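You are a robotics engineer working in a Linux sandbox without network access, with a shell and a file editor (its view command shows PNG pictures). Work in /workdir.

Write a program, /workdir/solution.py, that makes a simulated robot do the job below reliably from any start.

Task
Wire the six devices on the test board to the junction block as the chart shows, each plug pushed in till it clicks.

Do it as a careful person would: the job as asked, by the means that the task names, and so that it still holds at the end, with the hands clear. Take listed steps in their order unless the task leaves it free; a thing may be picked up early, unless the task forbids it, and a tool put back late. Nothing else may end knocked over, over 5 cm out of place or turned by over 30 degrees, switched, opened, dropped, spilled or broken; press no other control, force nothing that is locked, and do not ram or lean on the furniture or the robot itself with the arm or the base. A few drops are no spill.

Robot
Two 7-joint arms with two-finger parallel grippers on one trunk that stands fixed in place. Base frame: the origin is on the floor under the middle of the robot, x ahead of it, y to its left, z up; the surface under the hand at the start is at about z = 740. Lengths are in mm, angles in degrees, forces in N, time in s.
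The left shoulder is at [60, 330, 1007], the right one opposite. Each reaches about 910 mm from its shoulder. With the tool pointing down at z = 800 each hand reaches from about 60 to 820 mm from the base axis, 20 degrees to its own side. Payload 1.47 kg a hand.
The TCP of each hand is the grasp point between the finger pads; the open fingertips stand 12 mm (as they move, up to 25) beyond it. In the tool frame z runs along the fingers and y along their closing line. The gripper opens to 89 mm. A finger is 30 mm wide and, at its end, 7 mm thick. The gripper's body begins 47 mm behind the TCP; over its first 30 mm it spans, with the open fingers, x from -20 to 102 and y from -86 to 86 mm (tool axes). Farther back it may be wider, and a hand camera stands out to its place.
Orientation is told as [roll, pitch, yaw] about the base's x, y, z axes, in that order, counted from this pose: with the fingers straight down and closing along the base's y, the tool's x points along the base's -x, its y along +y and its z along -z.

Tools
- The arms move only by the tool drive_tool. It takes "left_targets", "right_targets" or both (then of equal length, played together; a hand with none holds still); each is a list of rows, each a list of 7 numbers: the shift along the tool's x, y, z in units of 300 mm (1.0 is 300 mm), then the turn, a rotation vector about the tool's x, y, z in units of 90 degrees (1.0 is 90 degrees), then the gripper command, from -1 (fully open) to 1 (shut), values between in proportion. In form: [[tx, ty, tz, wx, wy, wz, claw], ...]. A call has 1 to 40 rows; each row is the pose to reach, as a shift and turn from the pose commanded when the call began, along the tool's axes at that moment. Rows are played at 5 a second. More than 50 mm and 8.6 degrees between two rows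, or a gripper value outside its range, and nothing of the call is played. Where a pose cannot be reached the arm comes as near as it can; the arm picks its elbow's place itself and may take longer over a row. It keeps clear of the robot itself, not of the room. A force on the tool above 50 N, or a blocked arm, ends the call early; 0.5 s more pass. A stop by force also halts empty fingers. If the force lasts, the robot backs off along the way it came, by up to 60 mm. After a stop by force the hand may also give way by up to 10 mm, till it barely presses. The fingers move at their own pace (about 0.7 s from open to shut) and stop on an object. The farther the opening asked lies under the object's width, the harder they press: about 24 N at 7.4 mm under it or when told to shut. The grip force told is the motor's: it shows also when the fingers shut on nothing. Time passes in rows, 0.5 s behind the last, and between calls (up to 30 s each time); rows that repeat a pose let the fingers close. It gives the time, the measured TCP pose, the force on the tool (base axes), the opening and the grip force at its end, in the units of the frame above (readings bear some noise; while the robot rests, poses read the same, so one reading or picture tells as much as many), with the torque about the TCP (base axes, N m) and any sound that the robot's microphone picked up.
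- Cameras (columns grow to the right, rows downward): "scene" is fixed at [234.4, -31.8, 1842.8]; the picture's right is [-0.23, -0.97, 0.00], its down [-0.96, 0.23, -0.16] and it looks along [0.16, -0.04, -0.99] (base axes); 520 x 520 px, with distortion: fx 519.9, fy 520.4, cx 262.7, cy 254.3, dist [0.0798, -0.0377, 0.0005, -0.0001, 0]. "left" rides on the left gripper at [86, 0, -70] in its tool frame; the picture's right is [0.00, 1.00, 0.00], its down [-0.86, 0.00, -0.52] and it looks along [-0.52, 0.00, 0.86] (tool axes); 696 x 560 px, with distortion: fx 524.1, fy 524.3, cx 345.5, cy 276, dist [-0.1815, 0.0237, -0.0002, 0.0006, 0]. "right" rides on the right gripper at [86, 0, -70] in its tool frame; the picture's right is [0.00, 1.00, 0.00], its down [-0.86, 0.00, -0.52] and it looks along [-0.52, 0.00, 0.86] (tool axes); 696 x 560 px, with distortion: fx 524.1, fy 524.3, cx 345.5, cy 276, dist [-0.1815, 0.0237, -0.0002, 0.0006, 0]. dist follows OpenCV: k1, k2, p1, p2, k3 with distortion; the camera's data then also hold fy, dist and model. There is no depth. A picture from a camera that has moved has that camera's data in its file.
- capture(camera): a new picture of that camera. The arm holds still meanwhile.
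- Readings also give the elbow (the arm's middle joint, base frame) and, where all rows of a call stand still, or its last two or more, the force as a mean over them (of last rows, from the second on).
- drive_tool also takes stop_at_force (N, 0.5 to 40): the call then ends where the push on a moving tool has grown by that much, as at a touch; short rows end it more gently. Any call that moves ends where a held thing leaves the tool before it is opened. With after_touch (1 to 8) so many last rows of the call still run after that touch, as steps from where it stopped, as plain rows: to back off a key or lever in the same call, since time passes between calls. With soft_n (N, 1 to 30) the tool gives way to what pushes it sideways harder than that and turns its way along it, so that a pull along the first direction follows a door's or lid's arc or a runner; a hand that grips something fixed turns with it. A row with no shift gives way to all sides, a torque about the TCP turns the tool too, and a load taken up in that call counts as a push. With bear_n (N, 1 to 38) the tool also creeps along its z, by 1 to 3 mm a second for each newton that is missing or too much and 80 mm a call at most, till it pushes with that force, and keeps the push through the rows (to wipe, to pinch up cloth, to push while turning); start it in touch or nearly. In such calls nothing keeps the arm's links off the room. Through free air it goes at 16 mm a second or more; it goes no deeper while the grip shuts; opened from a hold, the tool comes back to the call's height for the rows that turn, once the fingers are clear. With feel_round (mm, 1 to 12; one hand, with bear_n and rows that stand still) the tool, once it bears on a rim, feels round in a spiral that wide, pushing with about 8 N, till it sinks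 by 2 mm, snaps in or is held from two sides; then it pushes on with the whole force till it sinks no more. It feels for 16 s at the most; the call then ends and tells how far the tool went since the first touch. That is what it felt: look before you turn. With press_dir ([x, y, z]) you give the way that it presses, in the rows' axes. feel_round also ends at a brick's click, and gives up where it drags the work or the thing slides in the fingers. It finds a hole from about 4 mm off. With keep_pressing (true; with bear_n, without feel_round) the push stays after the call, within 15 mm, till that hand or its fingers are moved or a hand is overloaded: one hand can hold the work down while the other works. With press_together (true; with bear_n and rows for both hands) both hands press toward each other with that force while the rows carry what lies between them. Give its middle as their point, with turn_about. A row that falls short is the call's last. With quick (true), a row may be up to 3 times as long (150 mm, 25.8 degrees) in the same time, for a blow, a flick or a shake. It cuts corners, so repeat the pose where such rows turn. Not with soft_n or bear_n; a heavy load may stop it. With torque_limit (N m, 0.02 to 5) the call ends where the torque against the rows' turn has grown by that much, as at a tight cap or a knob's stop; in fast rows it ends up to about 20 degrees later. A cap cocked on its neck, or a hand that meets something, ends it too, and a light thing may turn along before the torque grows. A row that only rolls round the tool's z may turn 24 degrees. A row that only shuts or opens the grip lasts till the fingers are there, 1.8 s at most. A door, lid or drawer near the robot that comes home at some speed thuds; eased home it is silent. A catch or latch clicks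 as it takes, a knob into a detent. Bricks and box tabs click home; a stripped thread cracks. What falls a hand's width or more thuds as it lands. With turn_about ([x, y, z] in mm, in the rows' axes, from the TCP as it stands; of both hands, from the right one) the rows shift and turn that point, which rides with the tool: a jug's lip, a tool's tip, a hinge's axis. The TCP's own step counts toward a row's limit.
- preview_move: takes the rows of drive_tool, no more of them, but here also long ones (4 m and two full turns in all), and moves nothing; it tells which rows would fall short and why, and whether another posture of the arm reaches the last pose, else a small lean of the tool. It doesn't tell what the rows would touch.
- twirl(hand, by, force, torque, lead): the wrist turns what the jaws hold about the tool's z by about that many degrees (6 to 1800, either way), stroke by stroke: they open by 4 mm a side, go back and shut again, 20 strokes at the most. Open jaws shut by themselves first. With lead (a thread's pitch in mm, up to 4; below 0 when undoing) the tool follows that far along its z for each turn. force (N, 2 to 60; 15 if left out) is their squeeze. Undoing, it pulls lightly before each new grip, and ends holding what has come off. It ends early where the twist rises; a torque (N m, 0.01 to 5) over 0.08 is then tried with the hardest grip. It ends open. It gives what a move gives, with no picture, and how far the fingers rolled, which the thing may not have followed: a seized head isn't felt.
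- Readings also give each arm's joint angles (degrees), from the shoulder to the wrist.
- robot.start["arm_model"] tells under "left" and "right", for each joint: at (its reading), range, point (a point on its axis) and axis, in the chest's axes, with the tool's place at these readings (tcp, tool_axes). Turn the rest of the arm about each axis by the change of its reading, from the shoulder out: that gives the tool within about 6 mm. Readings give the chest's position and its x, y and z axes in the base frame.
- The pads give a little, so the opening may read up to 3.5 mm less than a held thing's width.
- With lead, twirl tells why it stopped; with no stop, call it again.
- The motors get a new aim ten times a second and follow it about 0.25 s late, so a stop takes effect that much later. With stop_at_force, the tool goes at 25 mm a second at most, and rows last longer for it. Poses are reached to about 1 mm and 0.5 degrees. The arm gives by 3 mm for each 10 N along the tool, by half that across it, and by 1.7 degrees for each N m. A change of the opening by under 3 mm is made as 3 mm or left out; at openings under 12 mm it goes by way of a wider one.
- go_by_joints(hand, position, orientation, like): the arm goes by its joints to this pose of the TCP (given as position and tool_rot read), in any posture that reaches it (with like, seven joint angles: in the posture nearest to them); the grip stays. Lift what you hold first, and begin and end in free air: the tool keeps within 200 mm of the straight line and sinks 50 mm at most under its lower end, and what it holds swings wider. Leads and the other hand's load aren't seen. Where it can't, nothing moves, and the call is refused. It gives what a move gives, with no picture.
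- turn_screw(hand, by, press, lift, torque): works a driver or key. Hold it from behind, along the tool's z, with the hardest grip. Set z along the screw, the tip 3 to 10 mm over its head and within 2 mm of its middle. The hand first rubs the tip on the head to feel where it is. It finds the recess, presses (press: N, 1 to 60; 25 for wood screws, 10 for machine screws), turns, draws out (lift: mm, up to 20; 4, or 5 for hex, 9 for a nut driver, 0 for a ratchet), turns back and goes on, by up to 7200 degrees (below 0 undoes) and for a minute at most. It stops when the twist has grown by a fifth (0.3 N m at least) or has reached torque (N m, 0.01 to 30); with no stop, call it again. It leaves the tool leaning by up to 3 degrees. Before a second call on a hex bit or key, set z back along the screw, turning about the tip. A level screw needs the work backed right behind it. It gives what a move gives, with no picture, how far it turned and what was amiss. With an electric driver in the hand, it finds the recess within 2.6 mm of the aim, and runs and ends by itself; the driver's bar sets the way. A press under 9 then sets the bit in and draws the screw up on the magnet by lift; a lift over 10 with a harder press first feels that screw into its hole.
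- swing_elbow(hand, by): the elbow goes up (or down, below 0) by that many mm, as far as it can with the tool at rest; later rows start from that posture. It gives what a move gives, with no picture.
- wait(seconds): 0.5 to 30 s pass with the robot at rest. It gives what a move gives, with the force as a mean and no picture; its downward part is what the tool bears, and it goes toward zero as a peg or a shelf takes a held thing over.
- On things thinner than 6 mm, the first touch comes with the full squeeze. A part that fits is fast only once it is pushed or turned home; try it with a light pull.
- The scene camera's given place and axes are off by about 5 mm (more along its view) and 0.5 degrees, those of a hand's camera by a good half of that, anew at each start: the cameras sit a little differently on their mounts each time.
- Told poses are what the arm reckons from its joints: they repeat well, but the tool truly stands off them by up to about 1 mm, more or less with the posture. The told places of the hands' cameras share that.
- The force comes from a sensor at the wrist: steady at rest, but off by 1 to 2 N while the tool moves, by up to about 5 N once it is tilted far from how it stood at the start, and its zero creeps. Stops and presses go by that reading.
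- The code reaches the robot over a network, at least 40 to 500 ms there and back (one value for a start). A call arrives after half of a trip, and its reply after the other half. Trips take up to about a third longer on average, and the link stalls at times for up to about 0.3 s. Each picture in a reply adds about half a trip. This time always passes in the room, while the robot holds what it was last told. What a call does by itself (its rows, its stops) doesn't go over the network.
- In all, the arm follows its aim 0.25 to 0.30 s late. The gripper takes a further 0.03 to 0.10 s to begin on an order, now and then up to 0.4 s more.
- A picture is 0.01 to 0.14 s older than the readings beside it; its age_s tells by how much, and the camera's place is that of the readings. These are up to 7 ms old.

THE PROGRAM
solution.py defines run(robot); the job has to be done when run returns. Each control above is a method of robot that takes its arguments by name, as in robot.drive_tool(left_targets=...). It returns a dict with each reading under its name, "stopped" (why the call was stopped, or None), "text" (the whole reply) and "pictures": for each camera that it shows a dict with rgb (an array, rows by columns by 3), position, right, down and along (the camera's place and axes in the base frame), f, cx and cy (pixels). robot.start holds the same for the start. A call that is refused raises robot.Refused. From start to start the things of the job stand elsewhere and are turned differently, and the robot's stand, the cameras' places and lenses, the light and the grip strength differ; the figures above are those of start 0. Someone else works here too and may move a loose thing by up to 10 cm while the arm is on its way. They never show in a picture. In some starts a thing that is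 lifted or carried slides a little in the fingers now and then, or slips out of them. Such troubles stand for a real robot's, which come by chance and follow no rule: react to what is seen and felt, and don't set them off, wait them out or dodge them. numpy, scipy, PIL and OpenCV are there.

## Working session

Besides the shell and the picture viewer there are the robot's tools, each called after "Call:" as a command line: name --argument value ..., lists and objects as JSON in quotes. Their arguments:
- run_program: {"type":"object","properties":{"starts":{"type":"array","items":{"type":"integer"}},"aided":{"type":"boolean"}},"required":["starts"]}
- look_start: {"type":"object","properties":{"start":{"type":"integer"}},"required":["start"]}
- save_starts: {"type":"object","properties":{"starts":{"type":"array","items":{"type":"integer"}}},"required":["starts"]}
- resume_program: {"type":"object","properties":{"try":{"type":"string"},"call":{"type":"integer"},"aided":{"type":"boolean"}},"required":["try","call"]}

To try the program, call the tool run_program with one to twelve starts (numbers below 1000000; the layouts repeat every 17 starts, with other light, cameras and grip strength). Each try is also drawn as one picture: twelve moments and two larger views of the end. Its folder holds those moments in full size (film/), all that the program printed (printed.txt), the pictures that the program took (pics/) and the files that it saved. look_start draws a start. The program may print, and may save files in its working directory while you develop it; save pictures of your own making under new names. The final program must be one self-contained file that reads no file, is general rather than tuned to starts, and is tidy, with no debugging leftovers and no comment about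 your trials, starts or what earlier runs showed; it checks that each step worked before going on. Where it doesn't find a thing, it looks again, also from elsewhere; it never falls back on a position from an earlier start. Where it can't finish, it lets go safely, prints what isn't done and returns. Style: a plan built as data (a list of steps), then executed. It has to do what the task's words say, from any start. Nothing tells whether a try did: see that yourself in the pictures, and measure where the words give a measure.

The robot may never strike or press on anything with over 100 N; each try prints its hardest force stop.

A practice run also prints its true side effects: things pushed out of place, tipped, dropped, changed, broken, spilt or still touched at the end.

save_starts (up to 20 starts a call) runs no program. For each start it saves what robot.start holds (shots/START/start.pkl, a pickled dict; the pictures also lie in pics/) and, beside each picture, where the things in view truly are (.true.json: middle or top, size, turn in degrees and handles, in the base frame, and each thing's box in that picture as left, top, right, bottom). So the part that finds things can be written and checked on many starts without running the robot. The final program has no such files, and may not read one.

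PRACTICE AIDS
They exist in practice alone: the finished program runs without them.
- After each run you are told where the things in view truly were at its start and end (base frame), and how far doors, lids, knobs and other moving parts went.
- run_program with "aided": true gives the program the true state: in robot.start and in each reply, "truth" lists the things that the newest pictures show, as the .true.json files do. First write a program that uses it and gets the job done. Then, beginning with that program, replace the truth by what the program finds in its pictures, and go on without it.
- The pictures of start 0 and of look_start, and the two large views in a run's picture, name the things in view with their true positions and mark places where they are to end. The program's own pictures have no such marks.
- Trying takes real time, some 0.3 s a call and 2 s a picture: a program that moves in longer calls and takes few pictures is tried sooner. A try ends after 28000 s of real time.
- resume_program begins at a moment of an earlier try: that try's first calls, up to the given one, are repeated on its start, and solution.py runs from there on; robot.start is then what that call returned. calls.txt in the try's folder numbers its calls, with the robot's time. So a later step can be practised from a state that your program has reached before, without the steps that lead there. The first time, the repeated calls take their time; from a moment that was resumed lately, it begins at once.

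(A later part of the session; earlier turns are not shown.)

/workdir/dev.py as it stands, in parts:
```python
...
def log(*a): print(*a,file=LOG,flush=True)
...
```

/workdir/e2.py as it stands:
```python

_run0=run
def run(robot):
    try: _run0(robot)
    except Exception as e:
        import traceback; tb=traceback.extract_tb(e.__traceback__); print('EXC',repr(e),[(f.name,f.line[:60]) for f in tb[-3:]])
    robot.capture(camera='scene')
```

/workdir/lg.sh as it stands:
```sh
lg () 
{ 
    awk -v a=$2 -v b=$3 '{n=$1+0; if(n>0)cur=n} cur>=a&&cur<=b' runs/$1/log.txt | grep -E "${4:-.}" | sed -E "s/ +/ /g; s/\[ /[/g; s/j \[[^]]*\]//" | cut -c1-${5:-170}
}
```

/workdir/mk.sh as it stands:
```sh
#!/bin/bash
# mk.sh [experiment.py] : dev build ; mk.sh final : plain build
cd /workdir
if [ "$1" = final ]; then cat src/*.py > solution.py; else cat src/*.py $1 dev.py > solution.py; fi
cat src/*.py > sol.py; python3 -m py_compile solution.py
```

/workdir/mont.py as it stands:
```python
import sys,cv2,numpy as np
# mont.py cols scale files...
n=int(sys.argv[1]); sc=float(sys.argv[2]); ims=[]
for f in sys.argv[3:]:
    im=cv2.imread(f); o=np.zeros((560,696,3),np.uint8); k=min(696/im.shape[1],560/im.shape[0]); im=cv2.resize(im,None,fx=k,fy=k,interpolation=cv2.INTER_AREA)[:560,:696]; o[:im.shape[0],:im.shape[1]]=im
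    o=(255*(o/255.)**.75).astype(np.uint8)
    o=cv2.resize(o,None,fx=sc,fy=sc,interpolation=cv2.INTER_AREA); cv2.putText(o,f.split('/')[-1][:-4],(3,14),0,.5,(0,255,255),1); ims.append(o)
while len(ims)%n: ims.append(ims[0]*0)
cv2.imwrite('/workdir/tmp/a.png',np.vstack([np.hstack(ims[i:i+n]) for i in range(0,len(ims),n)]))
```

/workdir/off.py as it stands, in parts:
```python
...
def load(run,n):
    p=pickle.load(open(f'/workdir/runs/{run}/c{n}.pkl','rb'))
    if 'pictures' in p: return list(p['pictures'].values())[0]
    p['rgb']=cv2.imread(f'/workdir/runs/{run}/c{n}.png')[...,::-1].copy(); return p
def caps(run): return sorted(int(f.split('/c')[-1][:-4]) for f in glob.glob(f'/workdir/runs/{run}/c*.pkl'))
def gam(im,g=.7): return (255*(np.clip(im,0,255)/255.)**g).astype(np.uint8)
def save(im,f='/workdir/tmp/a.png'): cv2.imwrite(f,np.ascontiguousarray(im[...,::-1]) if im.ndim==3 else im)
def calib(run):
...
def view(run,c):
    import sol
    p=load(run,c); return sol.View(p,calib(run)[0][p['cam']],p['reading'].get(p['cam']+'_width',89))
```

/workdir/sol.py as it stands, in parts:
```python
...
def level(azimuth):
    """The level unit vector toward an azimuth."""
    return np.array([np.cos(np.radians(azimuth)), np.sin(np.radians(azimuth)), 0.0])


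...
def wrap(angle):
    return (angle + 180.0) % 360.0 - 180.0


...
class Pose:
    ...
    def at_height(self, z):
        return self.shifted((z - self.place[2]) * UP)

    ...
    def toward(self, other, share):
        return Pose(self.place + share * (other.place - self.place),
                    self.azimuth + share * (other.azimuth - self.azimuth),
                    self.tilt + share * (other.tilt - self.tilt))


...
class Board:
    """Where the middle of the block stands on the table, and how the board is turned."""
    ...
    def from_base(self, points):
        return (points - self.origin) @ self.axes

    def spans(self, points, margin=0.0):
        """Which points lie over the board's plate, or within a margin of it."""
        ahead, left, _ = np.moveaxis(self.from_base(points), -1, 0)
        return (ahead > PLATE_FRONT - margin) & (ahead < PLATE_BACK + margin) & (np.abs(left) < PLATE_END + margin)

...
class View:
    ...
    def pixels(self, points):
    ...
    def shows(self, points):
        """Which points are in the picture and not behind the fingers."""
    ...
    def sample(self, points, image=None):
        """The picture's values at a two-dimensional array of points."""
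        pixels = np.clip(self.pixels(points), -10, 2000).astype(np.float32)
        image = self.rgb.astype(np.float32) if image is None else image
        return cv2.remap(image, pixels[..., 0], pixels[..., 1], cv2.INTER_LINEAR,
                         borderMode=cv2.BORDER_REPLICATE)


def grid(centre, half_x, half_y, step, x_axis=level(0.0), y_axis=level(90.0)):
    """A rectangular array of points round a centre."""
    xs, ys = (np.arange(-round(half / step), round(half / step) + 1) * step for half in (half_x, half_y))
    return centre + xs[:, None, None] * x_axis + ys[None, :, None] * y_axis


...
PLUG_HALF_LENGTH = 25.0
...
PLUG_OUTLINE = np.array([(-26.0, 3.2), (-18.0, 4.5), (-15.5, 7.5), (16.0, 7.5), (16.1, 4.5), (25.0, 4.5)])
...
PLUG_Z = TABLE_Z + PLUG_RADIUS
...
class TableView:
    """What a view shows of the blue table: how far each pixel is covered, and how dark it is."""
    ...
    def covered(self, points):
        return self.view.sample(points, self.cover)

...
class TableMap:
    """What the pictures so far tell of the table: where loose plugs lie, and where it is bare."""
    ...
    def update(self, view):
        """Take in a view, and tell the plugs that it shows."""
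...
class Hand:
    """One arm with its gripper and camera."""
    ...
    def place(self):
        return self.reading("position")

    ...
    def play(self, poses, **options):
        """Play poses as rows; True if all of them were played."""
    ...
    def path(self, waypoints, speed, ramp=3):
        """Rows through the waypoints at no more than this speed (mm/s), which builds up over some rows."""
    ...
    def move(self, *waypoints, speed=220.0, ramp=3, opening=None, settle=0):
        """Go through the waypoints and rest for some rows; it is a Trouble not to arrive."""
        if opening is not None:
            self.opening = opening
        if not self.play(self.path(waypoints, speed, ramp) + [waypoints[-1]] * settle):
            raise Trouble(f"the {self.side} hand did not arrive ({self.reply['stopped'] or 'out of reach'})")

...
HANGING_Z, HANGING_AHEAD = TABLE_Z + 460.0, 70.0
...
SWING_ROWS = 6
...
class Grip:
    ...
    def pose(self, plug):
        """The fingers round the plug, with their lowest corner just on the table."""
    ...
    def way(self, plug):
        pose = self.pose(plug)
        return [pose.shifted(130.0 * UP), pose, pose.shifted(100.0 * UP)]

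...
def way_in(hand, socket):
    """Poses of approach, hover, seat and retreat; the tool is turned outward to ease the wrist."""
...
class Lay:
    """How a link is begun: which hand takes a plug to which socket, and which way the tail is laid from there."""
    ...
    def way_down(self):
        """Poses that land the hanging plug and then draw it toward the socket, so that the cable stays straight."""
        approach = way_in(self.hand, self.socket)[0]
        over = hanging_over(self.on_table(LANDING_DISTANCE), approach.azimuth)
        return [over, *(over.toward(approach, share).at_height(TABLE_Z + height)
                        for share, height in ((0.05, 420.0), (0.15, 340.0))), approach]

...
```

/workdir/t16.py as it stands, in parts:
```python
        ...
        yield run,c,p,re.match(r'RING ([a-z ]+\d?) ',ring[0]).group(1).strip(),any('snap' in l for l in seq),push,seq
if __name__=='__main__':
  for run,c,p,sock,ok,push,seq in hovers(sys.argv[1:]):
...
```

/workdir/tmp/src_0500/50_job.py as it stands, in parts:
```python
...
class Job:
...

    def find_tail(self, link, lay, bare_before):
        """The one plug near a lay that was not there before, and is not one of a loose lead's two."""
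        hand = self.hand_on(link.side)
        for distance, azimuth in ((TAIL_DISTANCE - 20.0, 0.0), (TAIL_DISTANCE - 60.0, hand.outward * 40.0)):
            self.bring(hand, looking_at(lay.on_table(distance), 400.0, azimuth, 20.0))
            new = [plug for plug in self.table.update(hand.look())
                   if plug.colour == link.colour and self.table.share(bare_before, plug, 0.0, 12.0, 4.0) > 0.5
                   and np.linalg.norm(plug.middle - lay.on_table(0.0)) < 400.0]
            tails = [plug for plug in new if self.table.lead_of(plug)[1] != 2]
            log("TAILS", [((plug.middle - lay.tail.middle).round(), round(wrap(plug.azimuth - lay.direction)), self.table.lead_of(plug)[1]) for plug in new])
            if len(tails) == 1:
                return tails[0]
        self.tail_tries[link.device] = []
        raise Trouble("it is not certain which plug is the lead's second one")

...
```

View /workdir/tmp/a.png

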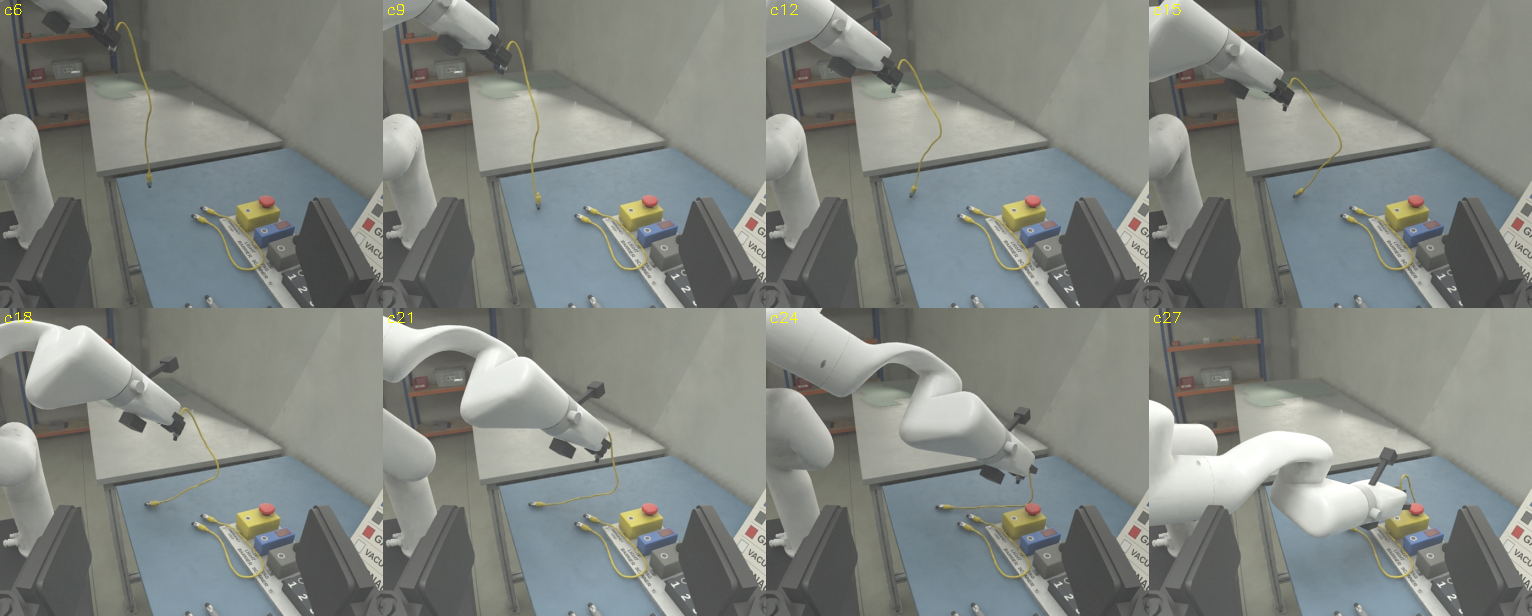

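```bash
cd /workdir; python3 - <<'E'
from off import *
for run,c in (('017_start22',121),('017_start22',415),('017_start28',127),('017_start23',160),('017_start24',83),('017_start21',318),('017_start19',318),('017_start17',304)):
    m,b=calib(run); cs=caps(run); i=cs.index(c)
    for k in cs[i-1:i+1]:
        p=pickle.load(open(f'runs/{run}/c{k}.pkl','rb'))
        print(run[4:],k,p['who'][:8],[(b.from_base(np.array(t['centre'])).round().astype(int).tolist()) for t in p['truth'] if 'plug' in t['name'] and (t['centre'][2]<738 or t['centre'][2]>830)],len(p['truth']))
E
. ./lg.sh; lg 017_start22 115 122 . 130 | grep -v PUSH
```

```text
start22 106 plug_in< [[-9, 289, 120], [-311, 329, -12]] 16
start22 121 look_for [[-310, 325, -12]] 16
start22 402 plug_in< [[-9, 214, 118], [-309, 374, -14]] 16
start22 415 look_for [[-310, 375, -13]] 16
start28 112 plug_in< [[-8, 290, 119], [-310, 411, -13]] 16
start28 127 look_for [[-311, 411, -12]] 16
start23 149 plug_in< [[-8, 290, 120], [-310, 387, -12]] 16
start23 160 look_for [[-310, 386, -12]] 16
start24 70 plug_in< [[-310, -202, -11], [0, -51, 107]] 16
start24 83 look_for [[-309, -203, -13]] 16
start21 306 plug_in< [[-311, -373, -13], [-9, -216, 111]] 16
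start21 318 look_for [[-312, -373, -11]] 16
start19 302 plug_in< [[-2, 16, 107], [-311, 123, -12]] 16
start19 318 look_for [[-310, 124, -13]] 16
start17 289 plug_in< [[-8, 215, 117], [-310, 365, -13]] 16
start17 304 look_for [[-310, 366, -12]] 16
115 press<push_home L t202/389 [540.5 179. 821.4] [0 70 -150] F [0.5 -0.7 13.1] w 14.8  ['heard: snap']
116 press<push_home L t203/392 [540.6 179. 821.4] [0 70 -150] F [-2.7 -0.5 0.9] w 14.8  
117 grip<plug_in L t204/394 [541.5 179.1 821.5] [0 70 -150] F [-0.2 -0.6 0.1] w 22.1  
118 plug_in<lay_and_plug_in L t206/397 [473.4 141.8 969. ] [0 40 -150] F [-0.5 -0.6 0.2] w 22.1  
119 swing<swing_to L t211/401 [384.9 352.4 929.8] [0 20 161] F [-0.5 -0.7 0.1] w 22.1  
120 bring<look_for L t212/403 [385.5 352.9 927.1] [0 20 161] F [-0.6 -0.5 0.1] w 88.8  
121 look_for<pick_up capture left
FOUND True None
122 swing<swing_to L t217/409 [403.8 340.3 1045. ] [0 20 144] F [-0.3 -0.5 -0.4] w 88.8  
```

```bash
cd /workdir; cat > e7.py <<'E'

def run(robot):
    hands=[Hand(robot,s) for s in('left','right')]; hand,obs=hands; hand.opening=0.; hand.pose.azimuth=wrap(hand.pose.azimuth)
    hand.board=Board(np.array([567.5,-100.,740.]),0.)
    lay=Lay(hand,'yellow','emergency stop',142.)
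    over,*down=lay.way_down()
    def tails(tag=''):
        r=robot.capture(camera='scene'); tr=r['truth']
        log('TAIL',tag,r.get('t'),[(hand.board.from_base(np.array(t['centre'])).round().astype(int).tolist(),round(t['yaw']),t.get('tilt')) for t in tr if t['name']=='yellow plug'][1])
    for i in range(10): tails()
    hover=way_in(hand,lay.socket)[1]
    for k in range(2):
        rows=hand.path(down,150.)
        hand.play(rows); tails('end'); hand.move(hover,speed=120.); tails('hover')
        hand.move(down[-1],down[-1].toward(over,.6).at_height(HANGING_Z),speed=150.,ramp=SWING_ROWS); hand.move(over,speed=150.,ramp=SWING_ROWS)
        for i in range(5): tails()
E
cat e7.py e2.py > tmp/e.py; ./mk.sh tmp/e.py
```

```text
(no output)
```

Call:
resume_program --try "017_start22" --call 102 --aided true

```text
start 22: the program ran to its end; ended at 211 s after 33 calls; force stops 0; side effects: tb yellow0 a is still touched; picture: runs/019_start22/film.png
truly, at the start (base frame, mm): yellow lead middle [393.0, 139.0, 743.0]; yellow plug middle [325.0, 255.0, 747.0], turned 22.0 degrees; yellow plug middle [365.0, 270.0, 747.0], turned -159.0 degrees; grey lead middle [379.0, -128.0, 743.0]; grey plug middle [344.0, 1.0, 747.0], turned -174.0 degrees; grey plug middle [386.0, 6.0, 747.0], turned -175.0 degrees; grey lead middle [321.0, -420.0, 743.0]; grey plug middle [331.0, -286.0, 747.0], turned 166.0 degrees; grey plug middle [372.0, -296.0, 747.0], turned 166.0 degrees; yellow lead middle [509.0, 146.0, 750.0]; yellow plug middle [459.0, 256.0, 747.0], turned -147.0 degrees; yellow plug middle [494.0, 280.0, 748.0], turned -142.0 degrees; grey lead middle [451.0, -180.0, 745.0]; grey plug middle [443.0, -67.0, 747.0], turned -173.0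 degrees; grey plug middle [485.0, -62.0, 747.0], turned -173.0 degrees; grey lead middle [411.0, -404.0, 743.0]
truly, at the end (base frame, mm): yellow lead middle [340.0, 349.0, 1041.0]; yellow plug middle [293.0, 337.0, 1181.0], turned 30.0 degrees; yellow plug middle [338.0, 356.0, 805.0], turned -151.0 degrees; grey lead middle [379.0, -128.0, 743.0]; grey plug middle [344.0, 1.0, 747.0], turned -174.0 degrees; grey plug middle [386.0, 6.0, 747.0], turned -175.0 degrees; grey lead middle [595.0, -273.0, 882.0]; grey plug middle [568.0, -151.0, 795.0], turned 80.0 degrees; grey plug middle [559.0, -389.0, 799.0], turned -40.0 degrees; yellow lead middle [509.0, 146.0, 750.0]; yellow plug middle [459.0, 256.0, 747.0], turned -147.0 degrees; yellow plug middle [494.0, 279.0, 748.0], turned -142.0 degrees; grey lead middle [451.0, -180.0, 745.0]; grey plug middle [443.0, -67.0, 747.0], turned -173.0 degrees; grey plug middle [485.0, -62.0, 747.0], turned -173.0 degrees; grey lead middle [411.0, -404.0, 743.0]
```

```bash
cd /workdir; grep -E "TAIL" runs/019_start22/log.txt | cut -c1-150; sed -n '102,114p' runs/019_start22/calls.txt | tr '\n' ';'
```

```text
TAIL  None ([-192, 494, 73], -150, 4)
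TAIL  None ([-190, 477, 72], -152, 2)
TAIL  None ([-204, 459, 70], -152, 2)
TAIL  None ([-224, 446, 68], -153, 5)
TAIL  None ([-242, 442, 68], -151, 8)
TAIL  None ([-252, 449, 68], -149, 9)
TAIL  None ([-250, 464, 68], -147, 8)
TAIL  None ([-238, 481, 68], -147, 6)
TAIL  None ([-222, 493, 70], -147, 5)
TAIL  None ([-204, 496, 72], -149, 4)
TAIL end None ([-164, 425, 12], -95, 72)
TAIL hover None ([-164, 421, 8], -98, 90)
TAIL  None ([-232, 473, 66], -148, 4)
TAIL  None ([-220, 459, 66], -150, 3)
TAIL  None ([-220, 458, 66], -151, 2)
TAIL  None ([-222, 461, 66], -151, 3)
TAIL  None ([-226, 467, 66], -150, 3)
TAIL end None ([-164, 441, 8], -108, 90)
TAIL hover None ([-158, 437, 8], -107, 90)
TAIL  None ([-242, 492, 67], -146, 6)
TAIL  None ([-226, 481, 66], -148, 3)
TAIL  None ([-214, 463, 66], -151, 1)
TAIL  None ([-208, 448, 67], -153, 3)
TAIL  None ([-212, 443, 66], -153, 4)
102 181.8 s drive_tool;103 181.9 s capture;104 182.0 s capture;105 182.2 s capture;106 182.3 s capture;107 182.4 s capture;108 182.6 s capture;109 182.7 s capture;110 182.8 s capture;111 182.9 s capture;112 183.1 s capture;113 187.9 s drive_tool;114 188.0 s capture;
```

```bash
cd /workdir; . ./lg.sh; grep -h -B3 "TROUBLE the fingers do not get round" runs/017_start{19,23,28}/log.txt | grep -E "unplug" | sed -E 's/ +/ /g; s/j \[[^]]*\]//' | cut -c1-120 | head -12; grep -h -B2 "heard: pop" runs/017_start22/log.txt | sed -E 's/ +/ /g; s/j \[[^]]*\]//' | cut -c1-120; ls runs/017_start28/film; python3 - <<'E'
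from off import *
cs=caps('017_start28'); print([(c,pickle.load(open(f'runs/017_start28/c{c}.pkl','rb'))['who'][:6]) for c in cs if 455<c<520])
E
```

```text
604 unplug<begin_again L t1163/2131 [522.7 -80.2 815.1] [ 1 70 -159] F [-0.9 -0.1 0.7] w 23.6  
605 touch<unplug L t1167/2140 [543.8 -72.6 808.7] [ 1 70 -159] F [-1.3 1.6 3. ] w 23.6  ["stopped in row 13 (left hand):
606 unplug<begin_again L t1168/2145 [521.8 -80.7 815. ] [ -1 70 -161] F [-0.4 -0.3 0.6] w 23.6  
570 unplug<begin_again L t1159/2053 [471.7 68.1 815.8] [ 0 70 -160] F [-0.2 -0.3 0.3] w 24.4  
571 touch<unplug L t1162/2058 [489.6 74.3 809.2] [ 0 70 -160] F [-0.3 -0.1 0.3] w 24.4  ["stopped in row 13 (left hand):
572 unplug<begin_again L t1164/2061 [471.8 68.6 816.4] [ 0 70 -159] F [-0.1 -0.4 0.3] w 24.4  
498 unplug<begin_again L t899/1696 [524. -81.7 816.9] [ 0 70 -160] F [ 1.1 0.1 -0.2] w 23.9  
499 touch<unplug L t901/1703 [537.1 -78.1 812.8] [ 1 70 -159] F [-0.2 -0.4 1.4] w 24.4  ["stopped in row 10 (left hand):
500 unplug<begin_again L t903/1706 [523.8 -80.2 815.9] [ -1 69 -160] F [ 1.4 -0.1 -0.4] w 24.4  
514 unplug<begin_again L t930/1737 [523.3 -80.8 817.1] [ 1 70 -159] F [ 1. 0.5 -0.2] w 23.7  
515 touch<unplug L t933/1744 [538.2 -77.2 811.8] [ 1 70 -159] F [-0.8 -0.4 1.5] w 23.7  ["stopped in row 11 (left hand):
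516 unplug<begin_again L t934/1749 [523.8 -80.7 815.8] [ 0 70 -159] F [ 1.2 0.3 -0.2] w 23.7  
140 touch<unplug L t248/457 [540.9 179.6 820.3] [ 1 70 -149] F [ 0. -0.1 -0.2] w 23.5  
141 grip<shut_on L t249/459 [540.8 179.6 820.1] [ 2 70 -149] F [-0.3 -0.1 -0.1] w 14.8  
142 unplug<begin_again L t252/466 [540.8 179.5 872.2] [ 0 70 -150] F [-0.4 -0.2 -0.5] w 14.8  ['heard: pop']
--
434 touch<unplug L t732/1396 [541.2 105.5 816.4] [ 0 70 -150] F [-0.3 -0.2 0.3] w 24.4  
435 grip<shut_on L t733/1398 [541.3 104.8 816.7] [ 1 70 -150] F [ 1.4 -2.3 0.8] w 14.8  
436 unplug<begin_again L t736/1404 [540.9 106.2 868.9] [ 0 70 -150] F [-0.8 -0.4 0. ] w 14.8  ['heard: pop']
00_0s.png
01_42s.png
02_97s.png
03_140s.png
04_201s.png
05_317s.png
06_448s.png
07_683s.png
08_799s.png
09_936s.png
10_1156s.png
11_1244s.png
[(465, 'plug_i'), (479, 'look_f'), (481, 'look_f'), (483, 'look_f'), (485, 'look_f'), (487, 'survey'), (489, 'survey'), (493, 'survey'), (495, 'survey'), (504, 'survey'), (506, 'survey'), (509, 'survey'), (511, 'survey')]
```

```bash
cd /workdir; python3 mont.py 3 0.7 runs/017_start28/c465.png runs/017_start28/c479.png runs/017_start28/c493.png runs/017_start28/film/09_936s.png runs/017_start28/film/10_1156s.png runs/017_start28/film/11_1244s.png
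```

```text
(no output)
```

View /workdir/tmp/a.png

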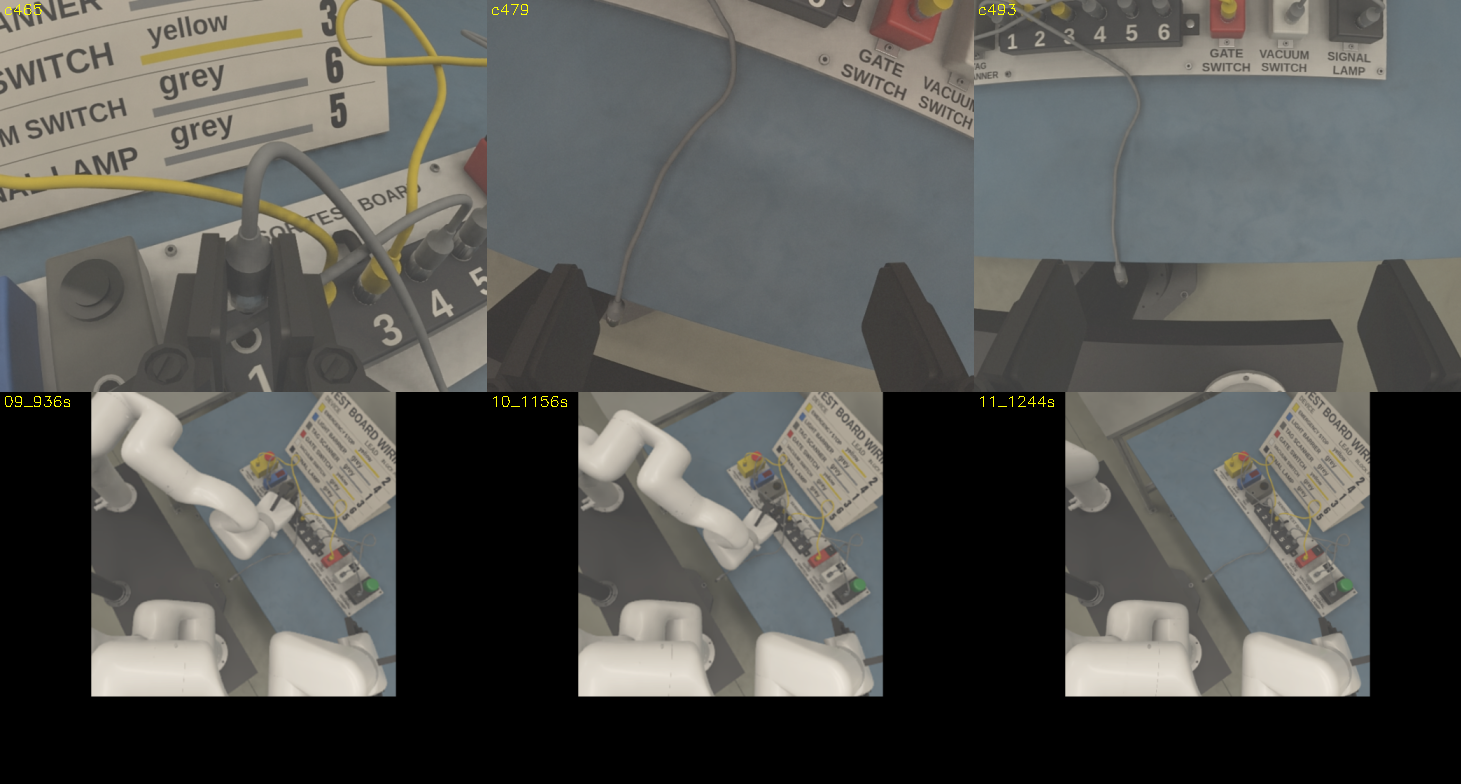

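```bash
cd /workdir; cat > sm.sh <<'E'
#!/bin/bash
# sm.sh run [fromcall] : one line per event (no PUSH lines)
for d in runs/$1; do echo "== $d"; awk -v a=${2:-0} '{n=$1+0; if(n>0)cur=n} cur>=a' $d/log.txt | grep -E "^[A-Z]{3,}|heard|REFUSED|capture" | grep -vE "calibrate|survey|find_board|read_chart|^PUSH|^RING|^HOLD" | sed -E "s/Link\(device='([a-z]+)[a-z ]*', colour='([a-z]+)', port='port ([0-9])'\)/\1-\3/; s/^([0-9]+) [a-z_<]+ capture.*/c\1/; s/^([0-9]+) [a-z_<]+ ([LR]) t([0-9]+).*heard: ([^']*)'.*/#\1 \2 \4/; s/^([0-9]+).*REFUSED.*/#\1 refused/; s/ +/ /g; s/array//g; s/np.float32//g; s/np.True_/HITS/; s/, 'hits', np.False_//; s/'hits', //; s/, 'crowd', \(0.0\)//; s/'crowd', //; s/[()]//g; s/\. ?,/,/g; s/\.\]/]/g; s/([0-9])\. /\1 /g; s/([0-9][0-9])\.[0-9]/\1/g; s/FOUND True \[[ -]*[0-3], +-?[0-3]\], -?[0-9] *$/ok/; s/FOUND True/F/; s/FOUND False/Fw/; s/TROUBLE the /!/" | tr '\n' ';' | sed -E 's/;(CHOOSE|AGAIN)/\n\1/g'; echo; done
E
./sm.sh 017_start17 350; ./sm.sh 017_start21; ./sm.sh 017_start24 470
```

```text
== runs/017_start17
c352;#359 L snap
CHOOSE tag-1 right [305 -99] port 1 [ 396 -224] -142 -28 2;c375;F None;c377;Fw None;c379;Fw [1, 0], -1, 0.18;c382;F None;!grey plug is not where it should be
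CHOOSE tag-1 right [318 -77] port 1 [ 396 -224] -142 -2 2;c395;F [0, 0], 0, 0.41;SHIFT right [319 -76] 159 [348 -79 ] 159 -33 0.0 180 [0.41, 0.34, 0.2];c408;F None;c410;Fw None;c412;Fw None;c414;Fw None;!grey plug is not where it should be;TROUBLE no loose grey lead is in view
CHOOSE tag-1 left [281 -36] port 1 [396 96] 142 16 1;c436;F None;c438;Fw None;c440;Fw None;c442;Fw None;!grey plug is not where it should be
CHOOSE tag-1 left [287 -38] port 1 [396 96] 142 36 1;c455;F [ 4, -55], 40, 0.19;SHIFT left [291 -93] 22 [358 -89 ] 22 33 0.0 180 [0.19, 0.03, 0.97];!fingers did not close on a plug;TROUBLE no loose grey lead is in view;c474;EMPTY set;c477;EMPTY set;TROUBLE no loose grey lead is in view;TROUBLE no loose grey lead is in view;TROUBLE no loose grey lead is in view
CHOOSE tag-1 left [290 -90] port 1 [396 96] 142 -1 1;c517;F None;c519;Fw None;c521;Fw None;c523;Fw None;!grey plug is not where it should be;TROUBLE no loose grey lead is in view;TROUBLE no loose grey lead is in view;c543;EMPTY set;c546;EMPTY set;c548;
== runs/017_start21
CHOOSE signal-5 right [ 531 -182] signal lamp [ 502 -448] -122 -56 12;c40;F [-0, 1], 0, 0.03;SHIFT right [ 530 -181] 69 [398 -88] 69 -33 0.0 180 [0.03, 0.32, 0.03];c53;F [2, 6], 1;c64;#70 R snap;c76;F None;c78;Fw None;c80;Fw None;c82;Fw None;!grey plug is not where it should be
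AGAIN signal-5 port 5 [ 445 -160] -142;#97 R pop;c104;#111 R snap;c117;F [-20, -25], 14, 0.18;SHIFT right [ 425 -186] -147 [ 388 -138] -147 33 0.0 180 [0.1, 0.03, 0.24];c131;F [3, 2], -4, 0.2;SHIFT right [ 391 -137 ] -151 [388 -68] -151 33 0.0 180 [0.2, 0.03, 0.35];c144;F [-1, 1], -4, 0.18;SHIFT right [387 -67] -155 [378 -38] -155 33 0.0 180 [0.15, 0.03, 0.21];c157;F [1, 2], -10, 0.2;SHIFT right [379 -36] -165 [ 428 -128] -215 33 0.0 180 [0.19, 0.1, 0.27];!grey plug does not lie free;c171;F [-3, -1], 5, 0.14;SHIFT right [ 425 -129] 150 [ 428 -208] 150 33 0.0 180 [0.1, 0.03, 0.14];c184;F [ 5, -44], 57, 0.09;SHIFT right [ 433 -252] -153 [ 418 -198] -153 -3.7 0.0 180 [0.0, 0.03, 0.03];c197;F [-11, -9], -17;c205;#213 R snap
CHOOSE emergency-2 left [398 377 ] port 2 [446 262] 142 -76 10;c229;ok;c240;#247 L snap;c253;F [11, 44], -12, 0.13;SHIFT left [457 306] 149 [418 271] 149 33 0.0 180 [0.09, 0.03, 0.13];c266;F [ 0, -3], 12;c274;#279 L snap
CHOOSE vacuum-6 right [407 112] vacuum switch [ 437 -324] -142 -45 8;c295;ok;c306;#312 R snap;c318;F None;c320;Fw None;c322;Fw None;c324;Fw None;!grey plug is not where it should be
AGAIN vacuum-6 port 6 [ 469 -217] -134;#339 R pop;c346;#355 R snap;c361;F [ 2, 18], 9, HITS;SHIFT right [ 472 -198] -144 [ 428 -218] -144 -3.7 0.0 180 [0.0, 0.03, 0.04];c374;F [7, 7], -6;c382;#391 R snap
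CHOOSE gate-3 left [596 476] port 3 [446 228] 142 29 6;c407;F [-0, -0], 0, HITS;SHIFT left [596 475] 77 [498 471] 77 -3.7 0.0 0.0 [0.0, 0.03, 0.04];c420;F [2, 6], 23;c431;#437 L snap;c444;F [18, 2], -33;c452;#461 R snap
CHOOSE light-4 left [502 68] port 4 [446 194] 142 -51 5;c478;ok;c489;#495 L snap;c501;F [ 5, -24], -18;c510;c519;#529 L snap
CHOOSE tag-1 right [ 374 -167 ] port 1 [445 -24] -142 32 3;c545;F [-1, 0], 0, 0.46;SHIFT right [ 373 -166] -167 [ 398 -168] -167 -33 0.0 180 [0.46, 0.34, 0.23];!fingers did not come down on the table
CHOOSE tag-1 left [ 376 -185] port 1 [446 296] 142 42 3;c561;F [1, 0], 0, 0.48;SHIFT left [ 377 -185] -154 [ 398 -188] -154 33 0.0 180 [0.48, 0.16, 0.29];c574;F [-4, 4], 6, 0.22;SHIFT left [ 394 -184] -149 [ 398 -188] -149 33 0.0 180 [0.21, 0.03, 0.03];c587;F [-1, 0], 4, 0.06;SHIFT left [ 397 -188] -144 [ 398 -188] -144 33 0.0 180 [0.06, 0.03, 0.04];c600;F [-1, 0], 2, 0.07;SHIFT left [ 397 -188] -142 [ 398 -188] -142 33 0.0 180 [0.07, 0.03, 0.03];!grey plug does not lie free
CHOOSE tag-1 left [ 396 -187] port 1 [446 296] 142 -24 3;c624;F [ 1, -0], 1, 0.1;SHIFT left [ 397 -188] -142 [ 398 -188] -142 33 0.0 180 [0.1, 0.03, 0.03];c637;F [-0, 1], 1, 0.08;SHIFT left [ 398 -188] -141 [ 398 -188] -141 33 0.0 180 [0.08, 0.03, 0.03];c650;F [-1, -0], 0, 0.08;SHIFT left [ 397 -189 ] -141 [ 398 -188] -141 33 0.0 180 [0.08, 0.03, 0.03];c663;F [-1, 1], 1, 0.09;SHIFT left [ 397 -188] -140 [ 398 -188] -140 33 0.0 180 [0.09, 0.03, 0.12];!grey plug does not lie free
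CHOOSE tag-1 left [ 395 -188] port 1 [446 296] 142 11 3;c687;F [ 1, -0], 0, 0.1;SHIFT left [ 396 -188] -140 [ 398 -188] -140 33 0.0 180 [0.1, 0.03, 0.04];c700;F [-1, 1], 1, 0.1;SHIFT left [ 397 -188 ] -139 [ 398 -188] -139 33 0.0 180 [0.1, 0.03, 0.03];c713;F [-2, 1], 0, 0.14;SHIFT left [ 396 -187] -139 [ 398 -188] -139 33 0.0 180 [0.14, 0.03, 0.04];c726;F [-1, 0], 0, 0.09;SHIFT left [ 397 -188] -139 [ 398 -188] -139 33 0.0 180 [0.09, 0.03, 0.03];!grey plug does not lie free
CHOOSE tag-1 right [ 374 -165] port 1 [445 -24] -142 17 3;c749;F [-0, 0], 0, 0.06;SHIFT right [ 374 -165] -166 [ 398 -168] -166 -3.7 0.0 180 [0.06, 0.24, 0.39];c762;F [-5, 0], -14;c773;#780 R snap;c787;F None;c789;Fw None;c791;Fw None;c793;Fw None;!grey plug is not where it should be
AGAIN tag-1 port 1 [446 296] 142;#809 L pop;c813;
== runs/017_start24
c481;F [1, 0], 1, 0.3;SHIFT right [ 358 -120] 63 [ 357 -120] 63 33 0.0 180 [0.3, 0.03, 0.04];c495;F [1, 1], 1, 0.37;SHIFT right [ 358 -118] 64 [ 357 -120] 64 33 0.0 180 [0.37, 0.04, 0.04];c509;F [-0, 1], 1, 0.39;SHIFT right [ 357 -119] 65 [ 357 -120] 65 -33 0.0 180 [0.39, 0.04, 0.03];!grey plug does not lie free
CHOOSE tag-1 left [ 333 -116] port 1 [395 95] 142 -9 2;c532;F [-1, -1], 0, 0.2;SHIFT left [ 332 -116] 56 [ 397 -150] 56 -33 0.0 180 [0.2, 0.15, 0.03];c545;F [4, 1], -7;c556;#565 L snap;c571;F [-10, -13], -11;c579;#586 L snap;c592;EMPTY set;c595;EMPTY set;c598;EMPTY set;c601;EMPTY set;c603;
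```

```bash
cd /workdir; cat > t24.py <<'E'
# t24.py run:c ... : picture crop + cover
from off import *; from sol import *; import sys
ims=[]
for a in sys.argv[1:]:
    run,c=a.split(':'); v=view(run,int(c)); t=TableView(v); m,b=calib(run)
    im=gam(v.rgb,.8).copy(); cov=np.repeat((t.cover*255).astype(np.uint8)[...,None],3,-1)
    tm=TableMap(b)
    for p in tm.update(v):
        q=v.pixels(np.array([p.middle,p.middle+25*level(p.azimuth)])).round().astype(int); cv2.line(cov,tuple(map(int,q[0])),tuple(map(int,q[1])),(255,0,0),3)
    cv2.putText(im,a[4:],(5,25),0,.9,(255,255,0),2)
    ims.append(cv2.resize(np.vstack([im,cov]),None,fx=.5,fy=.5,interpolation=cv2.INTER_AREA))
save(np.hstack(ims))
E
python3 t24.py 017_start21:131 017_start21:253 017_start17:375 017_start17:408 017_start21:76
```

```text
(no output)
```

View /workdir/tmp/a.png

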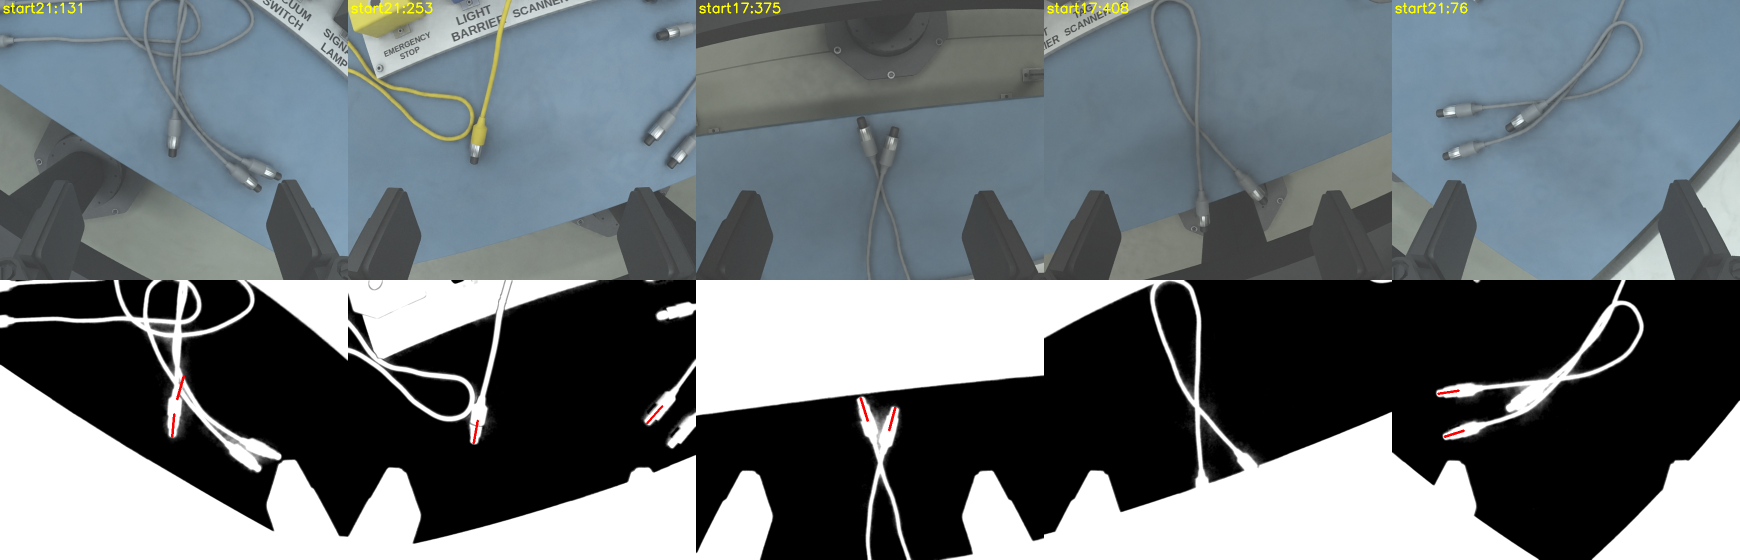

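```bash
cd /workdir
nproc; cat > t25.py <<'E'
# collect plug candidates with patches
from off import *; import sol; from sol import *; import sys
from multiprocessing import Pool
def cands(t,board,centre,hx,hy):
    step=1.5; points=grid(np.append(centre[:2],PLUG_Z),hx+30,hy+30,step)
    cover,dark=t.covered(points),t.view.sample(points,t.dark)
    offsets,azimuths,scores=grid(np.zeros(3),33,33,step),np.arange(-180.,180.,10.),[]
    for azimuth in azimuths:
        along,across=offsets@level(azimuth),np.abs(offsets@level(azimuth+90.))
        beyond=np.maximum(across-np.interp(along,*PLUG_OUTLINE.T),along-PLUG_HALF_LENGTH)
        inside,round_it=(beyond<-1)&(along>-24),(beyond>2)&(beyond<5)&(along>-24)
        nose,body=inside&(along>17),inside&(along<0)
        scores.append(cv2.filter2D(cover,-1,inside/inside.sum()-round_it/round_it.sum())+.2*cv2.filter2D(dark*cover,-1,nose/nose.sum()-body/body.sum()))
    return points,scores
def one(a):
    run,c=a; p=load(run,c)
    if not p['who'].startswith(('survey','look_','find_tail')): return []
    m,b=calib(run); v=view(run,c); tm=TableMap(b); seen=tm.update(v); T=p['truth']; out=[]
    P=[t for t in T if 'plug' in t['name']]; last=[t for t in T if 'lead' in t['name']][-1]
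    for t in P:
        ce=np.array(t['centre'])
        if 744<ce[2]<756 and not b.spans(ce,5.) and v.shows(grid(ce,28,28,28)).all():
            f=[s for s in seen if np.linalg.norm((s.middle-ce)[:2])<5]
            out.append(('pos',run,c,ce,t['yaw'],bool(f),b.from_base(ce)[0],p['who'][:4]))
    for s in seen:
        if min(np.linalg.norm((s.middle-np.array(t['centre']))[:2]) for t in P)>5:
            out.append(('neg',run,c,s.middle,s.azimuth,min(np.linalg.norm(s.middle-np.array(q)) for q in last['corners']),s.score,p['who'][:4]))
    return out
if __name__=='__main__':
    runs=[d.split('/')[1] for d in glob.glob('runs/017*')+glob.glob('runs/015*')]
    for r in runs: calib(r)
    R=sum(Pool().map(one,[(r,c) for r in runs for c in caps(r)],8),[])
    pickle.dump(R,open('tmp/bench.pk','wb'))
    pos=[r for r in R if r[0]=='pos']; print(len(pos),sum(not r[5] for r in pos),sum(not r[5] for r in pos if r[6]<-265),len(R)-len(pos))
E
time python3 t25.py
```

```text
2
2030 158 75 586
real	9m34.017s
user	18m21.030s
sys	0m17.443s
```

```bash
cd /workdir; cat > t26.py <<'E'
from off import *; from sol import *; import sys
R=pickle.load(open('tmp/bench.pk','rb'))
def uniq(L):
    o=[]
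    for r in L:
        if sum(q[1]==r[1] and np.linalg.norm(q[3]-r[3])<6 and (q[7]=='surv')==(r[7]=='surv') for q in o)<1: o.append(r)
    return o
def patch(r,az):
    v=view(r[1],r[2]); im=gam(v.sample(grid(np.append(r[3][:2],r[3][2]),40,22,.5,level(az),level(az+90))),.75).copy()
    cv2.putText(im,r[1][2]+'.'+r[1][9:]+':'+str(r[2]),(1,10),0,.35,(255,255,0),1); return im
def sheet(L,n=16):
    L=L+[L[0]*0]*(-len(L)%n); return np.vstack([np.hstack(L[i:i+n]) for i in range(0,len(L),n)])
if __name__=='__main__':
    miss=uniq([r for r in R if r[0]=='pos' and not r[5] and r[6]>-280]); neg=uniq([r for r in R if r[0]=='neg' and r[5]>70])
    print(len(miss),len(neg))
    save(np.vstack([sheet([patch(r,r[4]+90) for r in miss[:64]]),sheet([patch(r,r[4]) for r in neg[:32]])]))
E
python3 t26.py
```

```text
41 26
```

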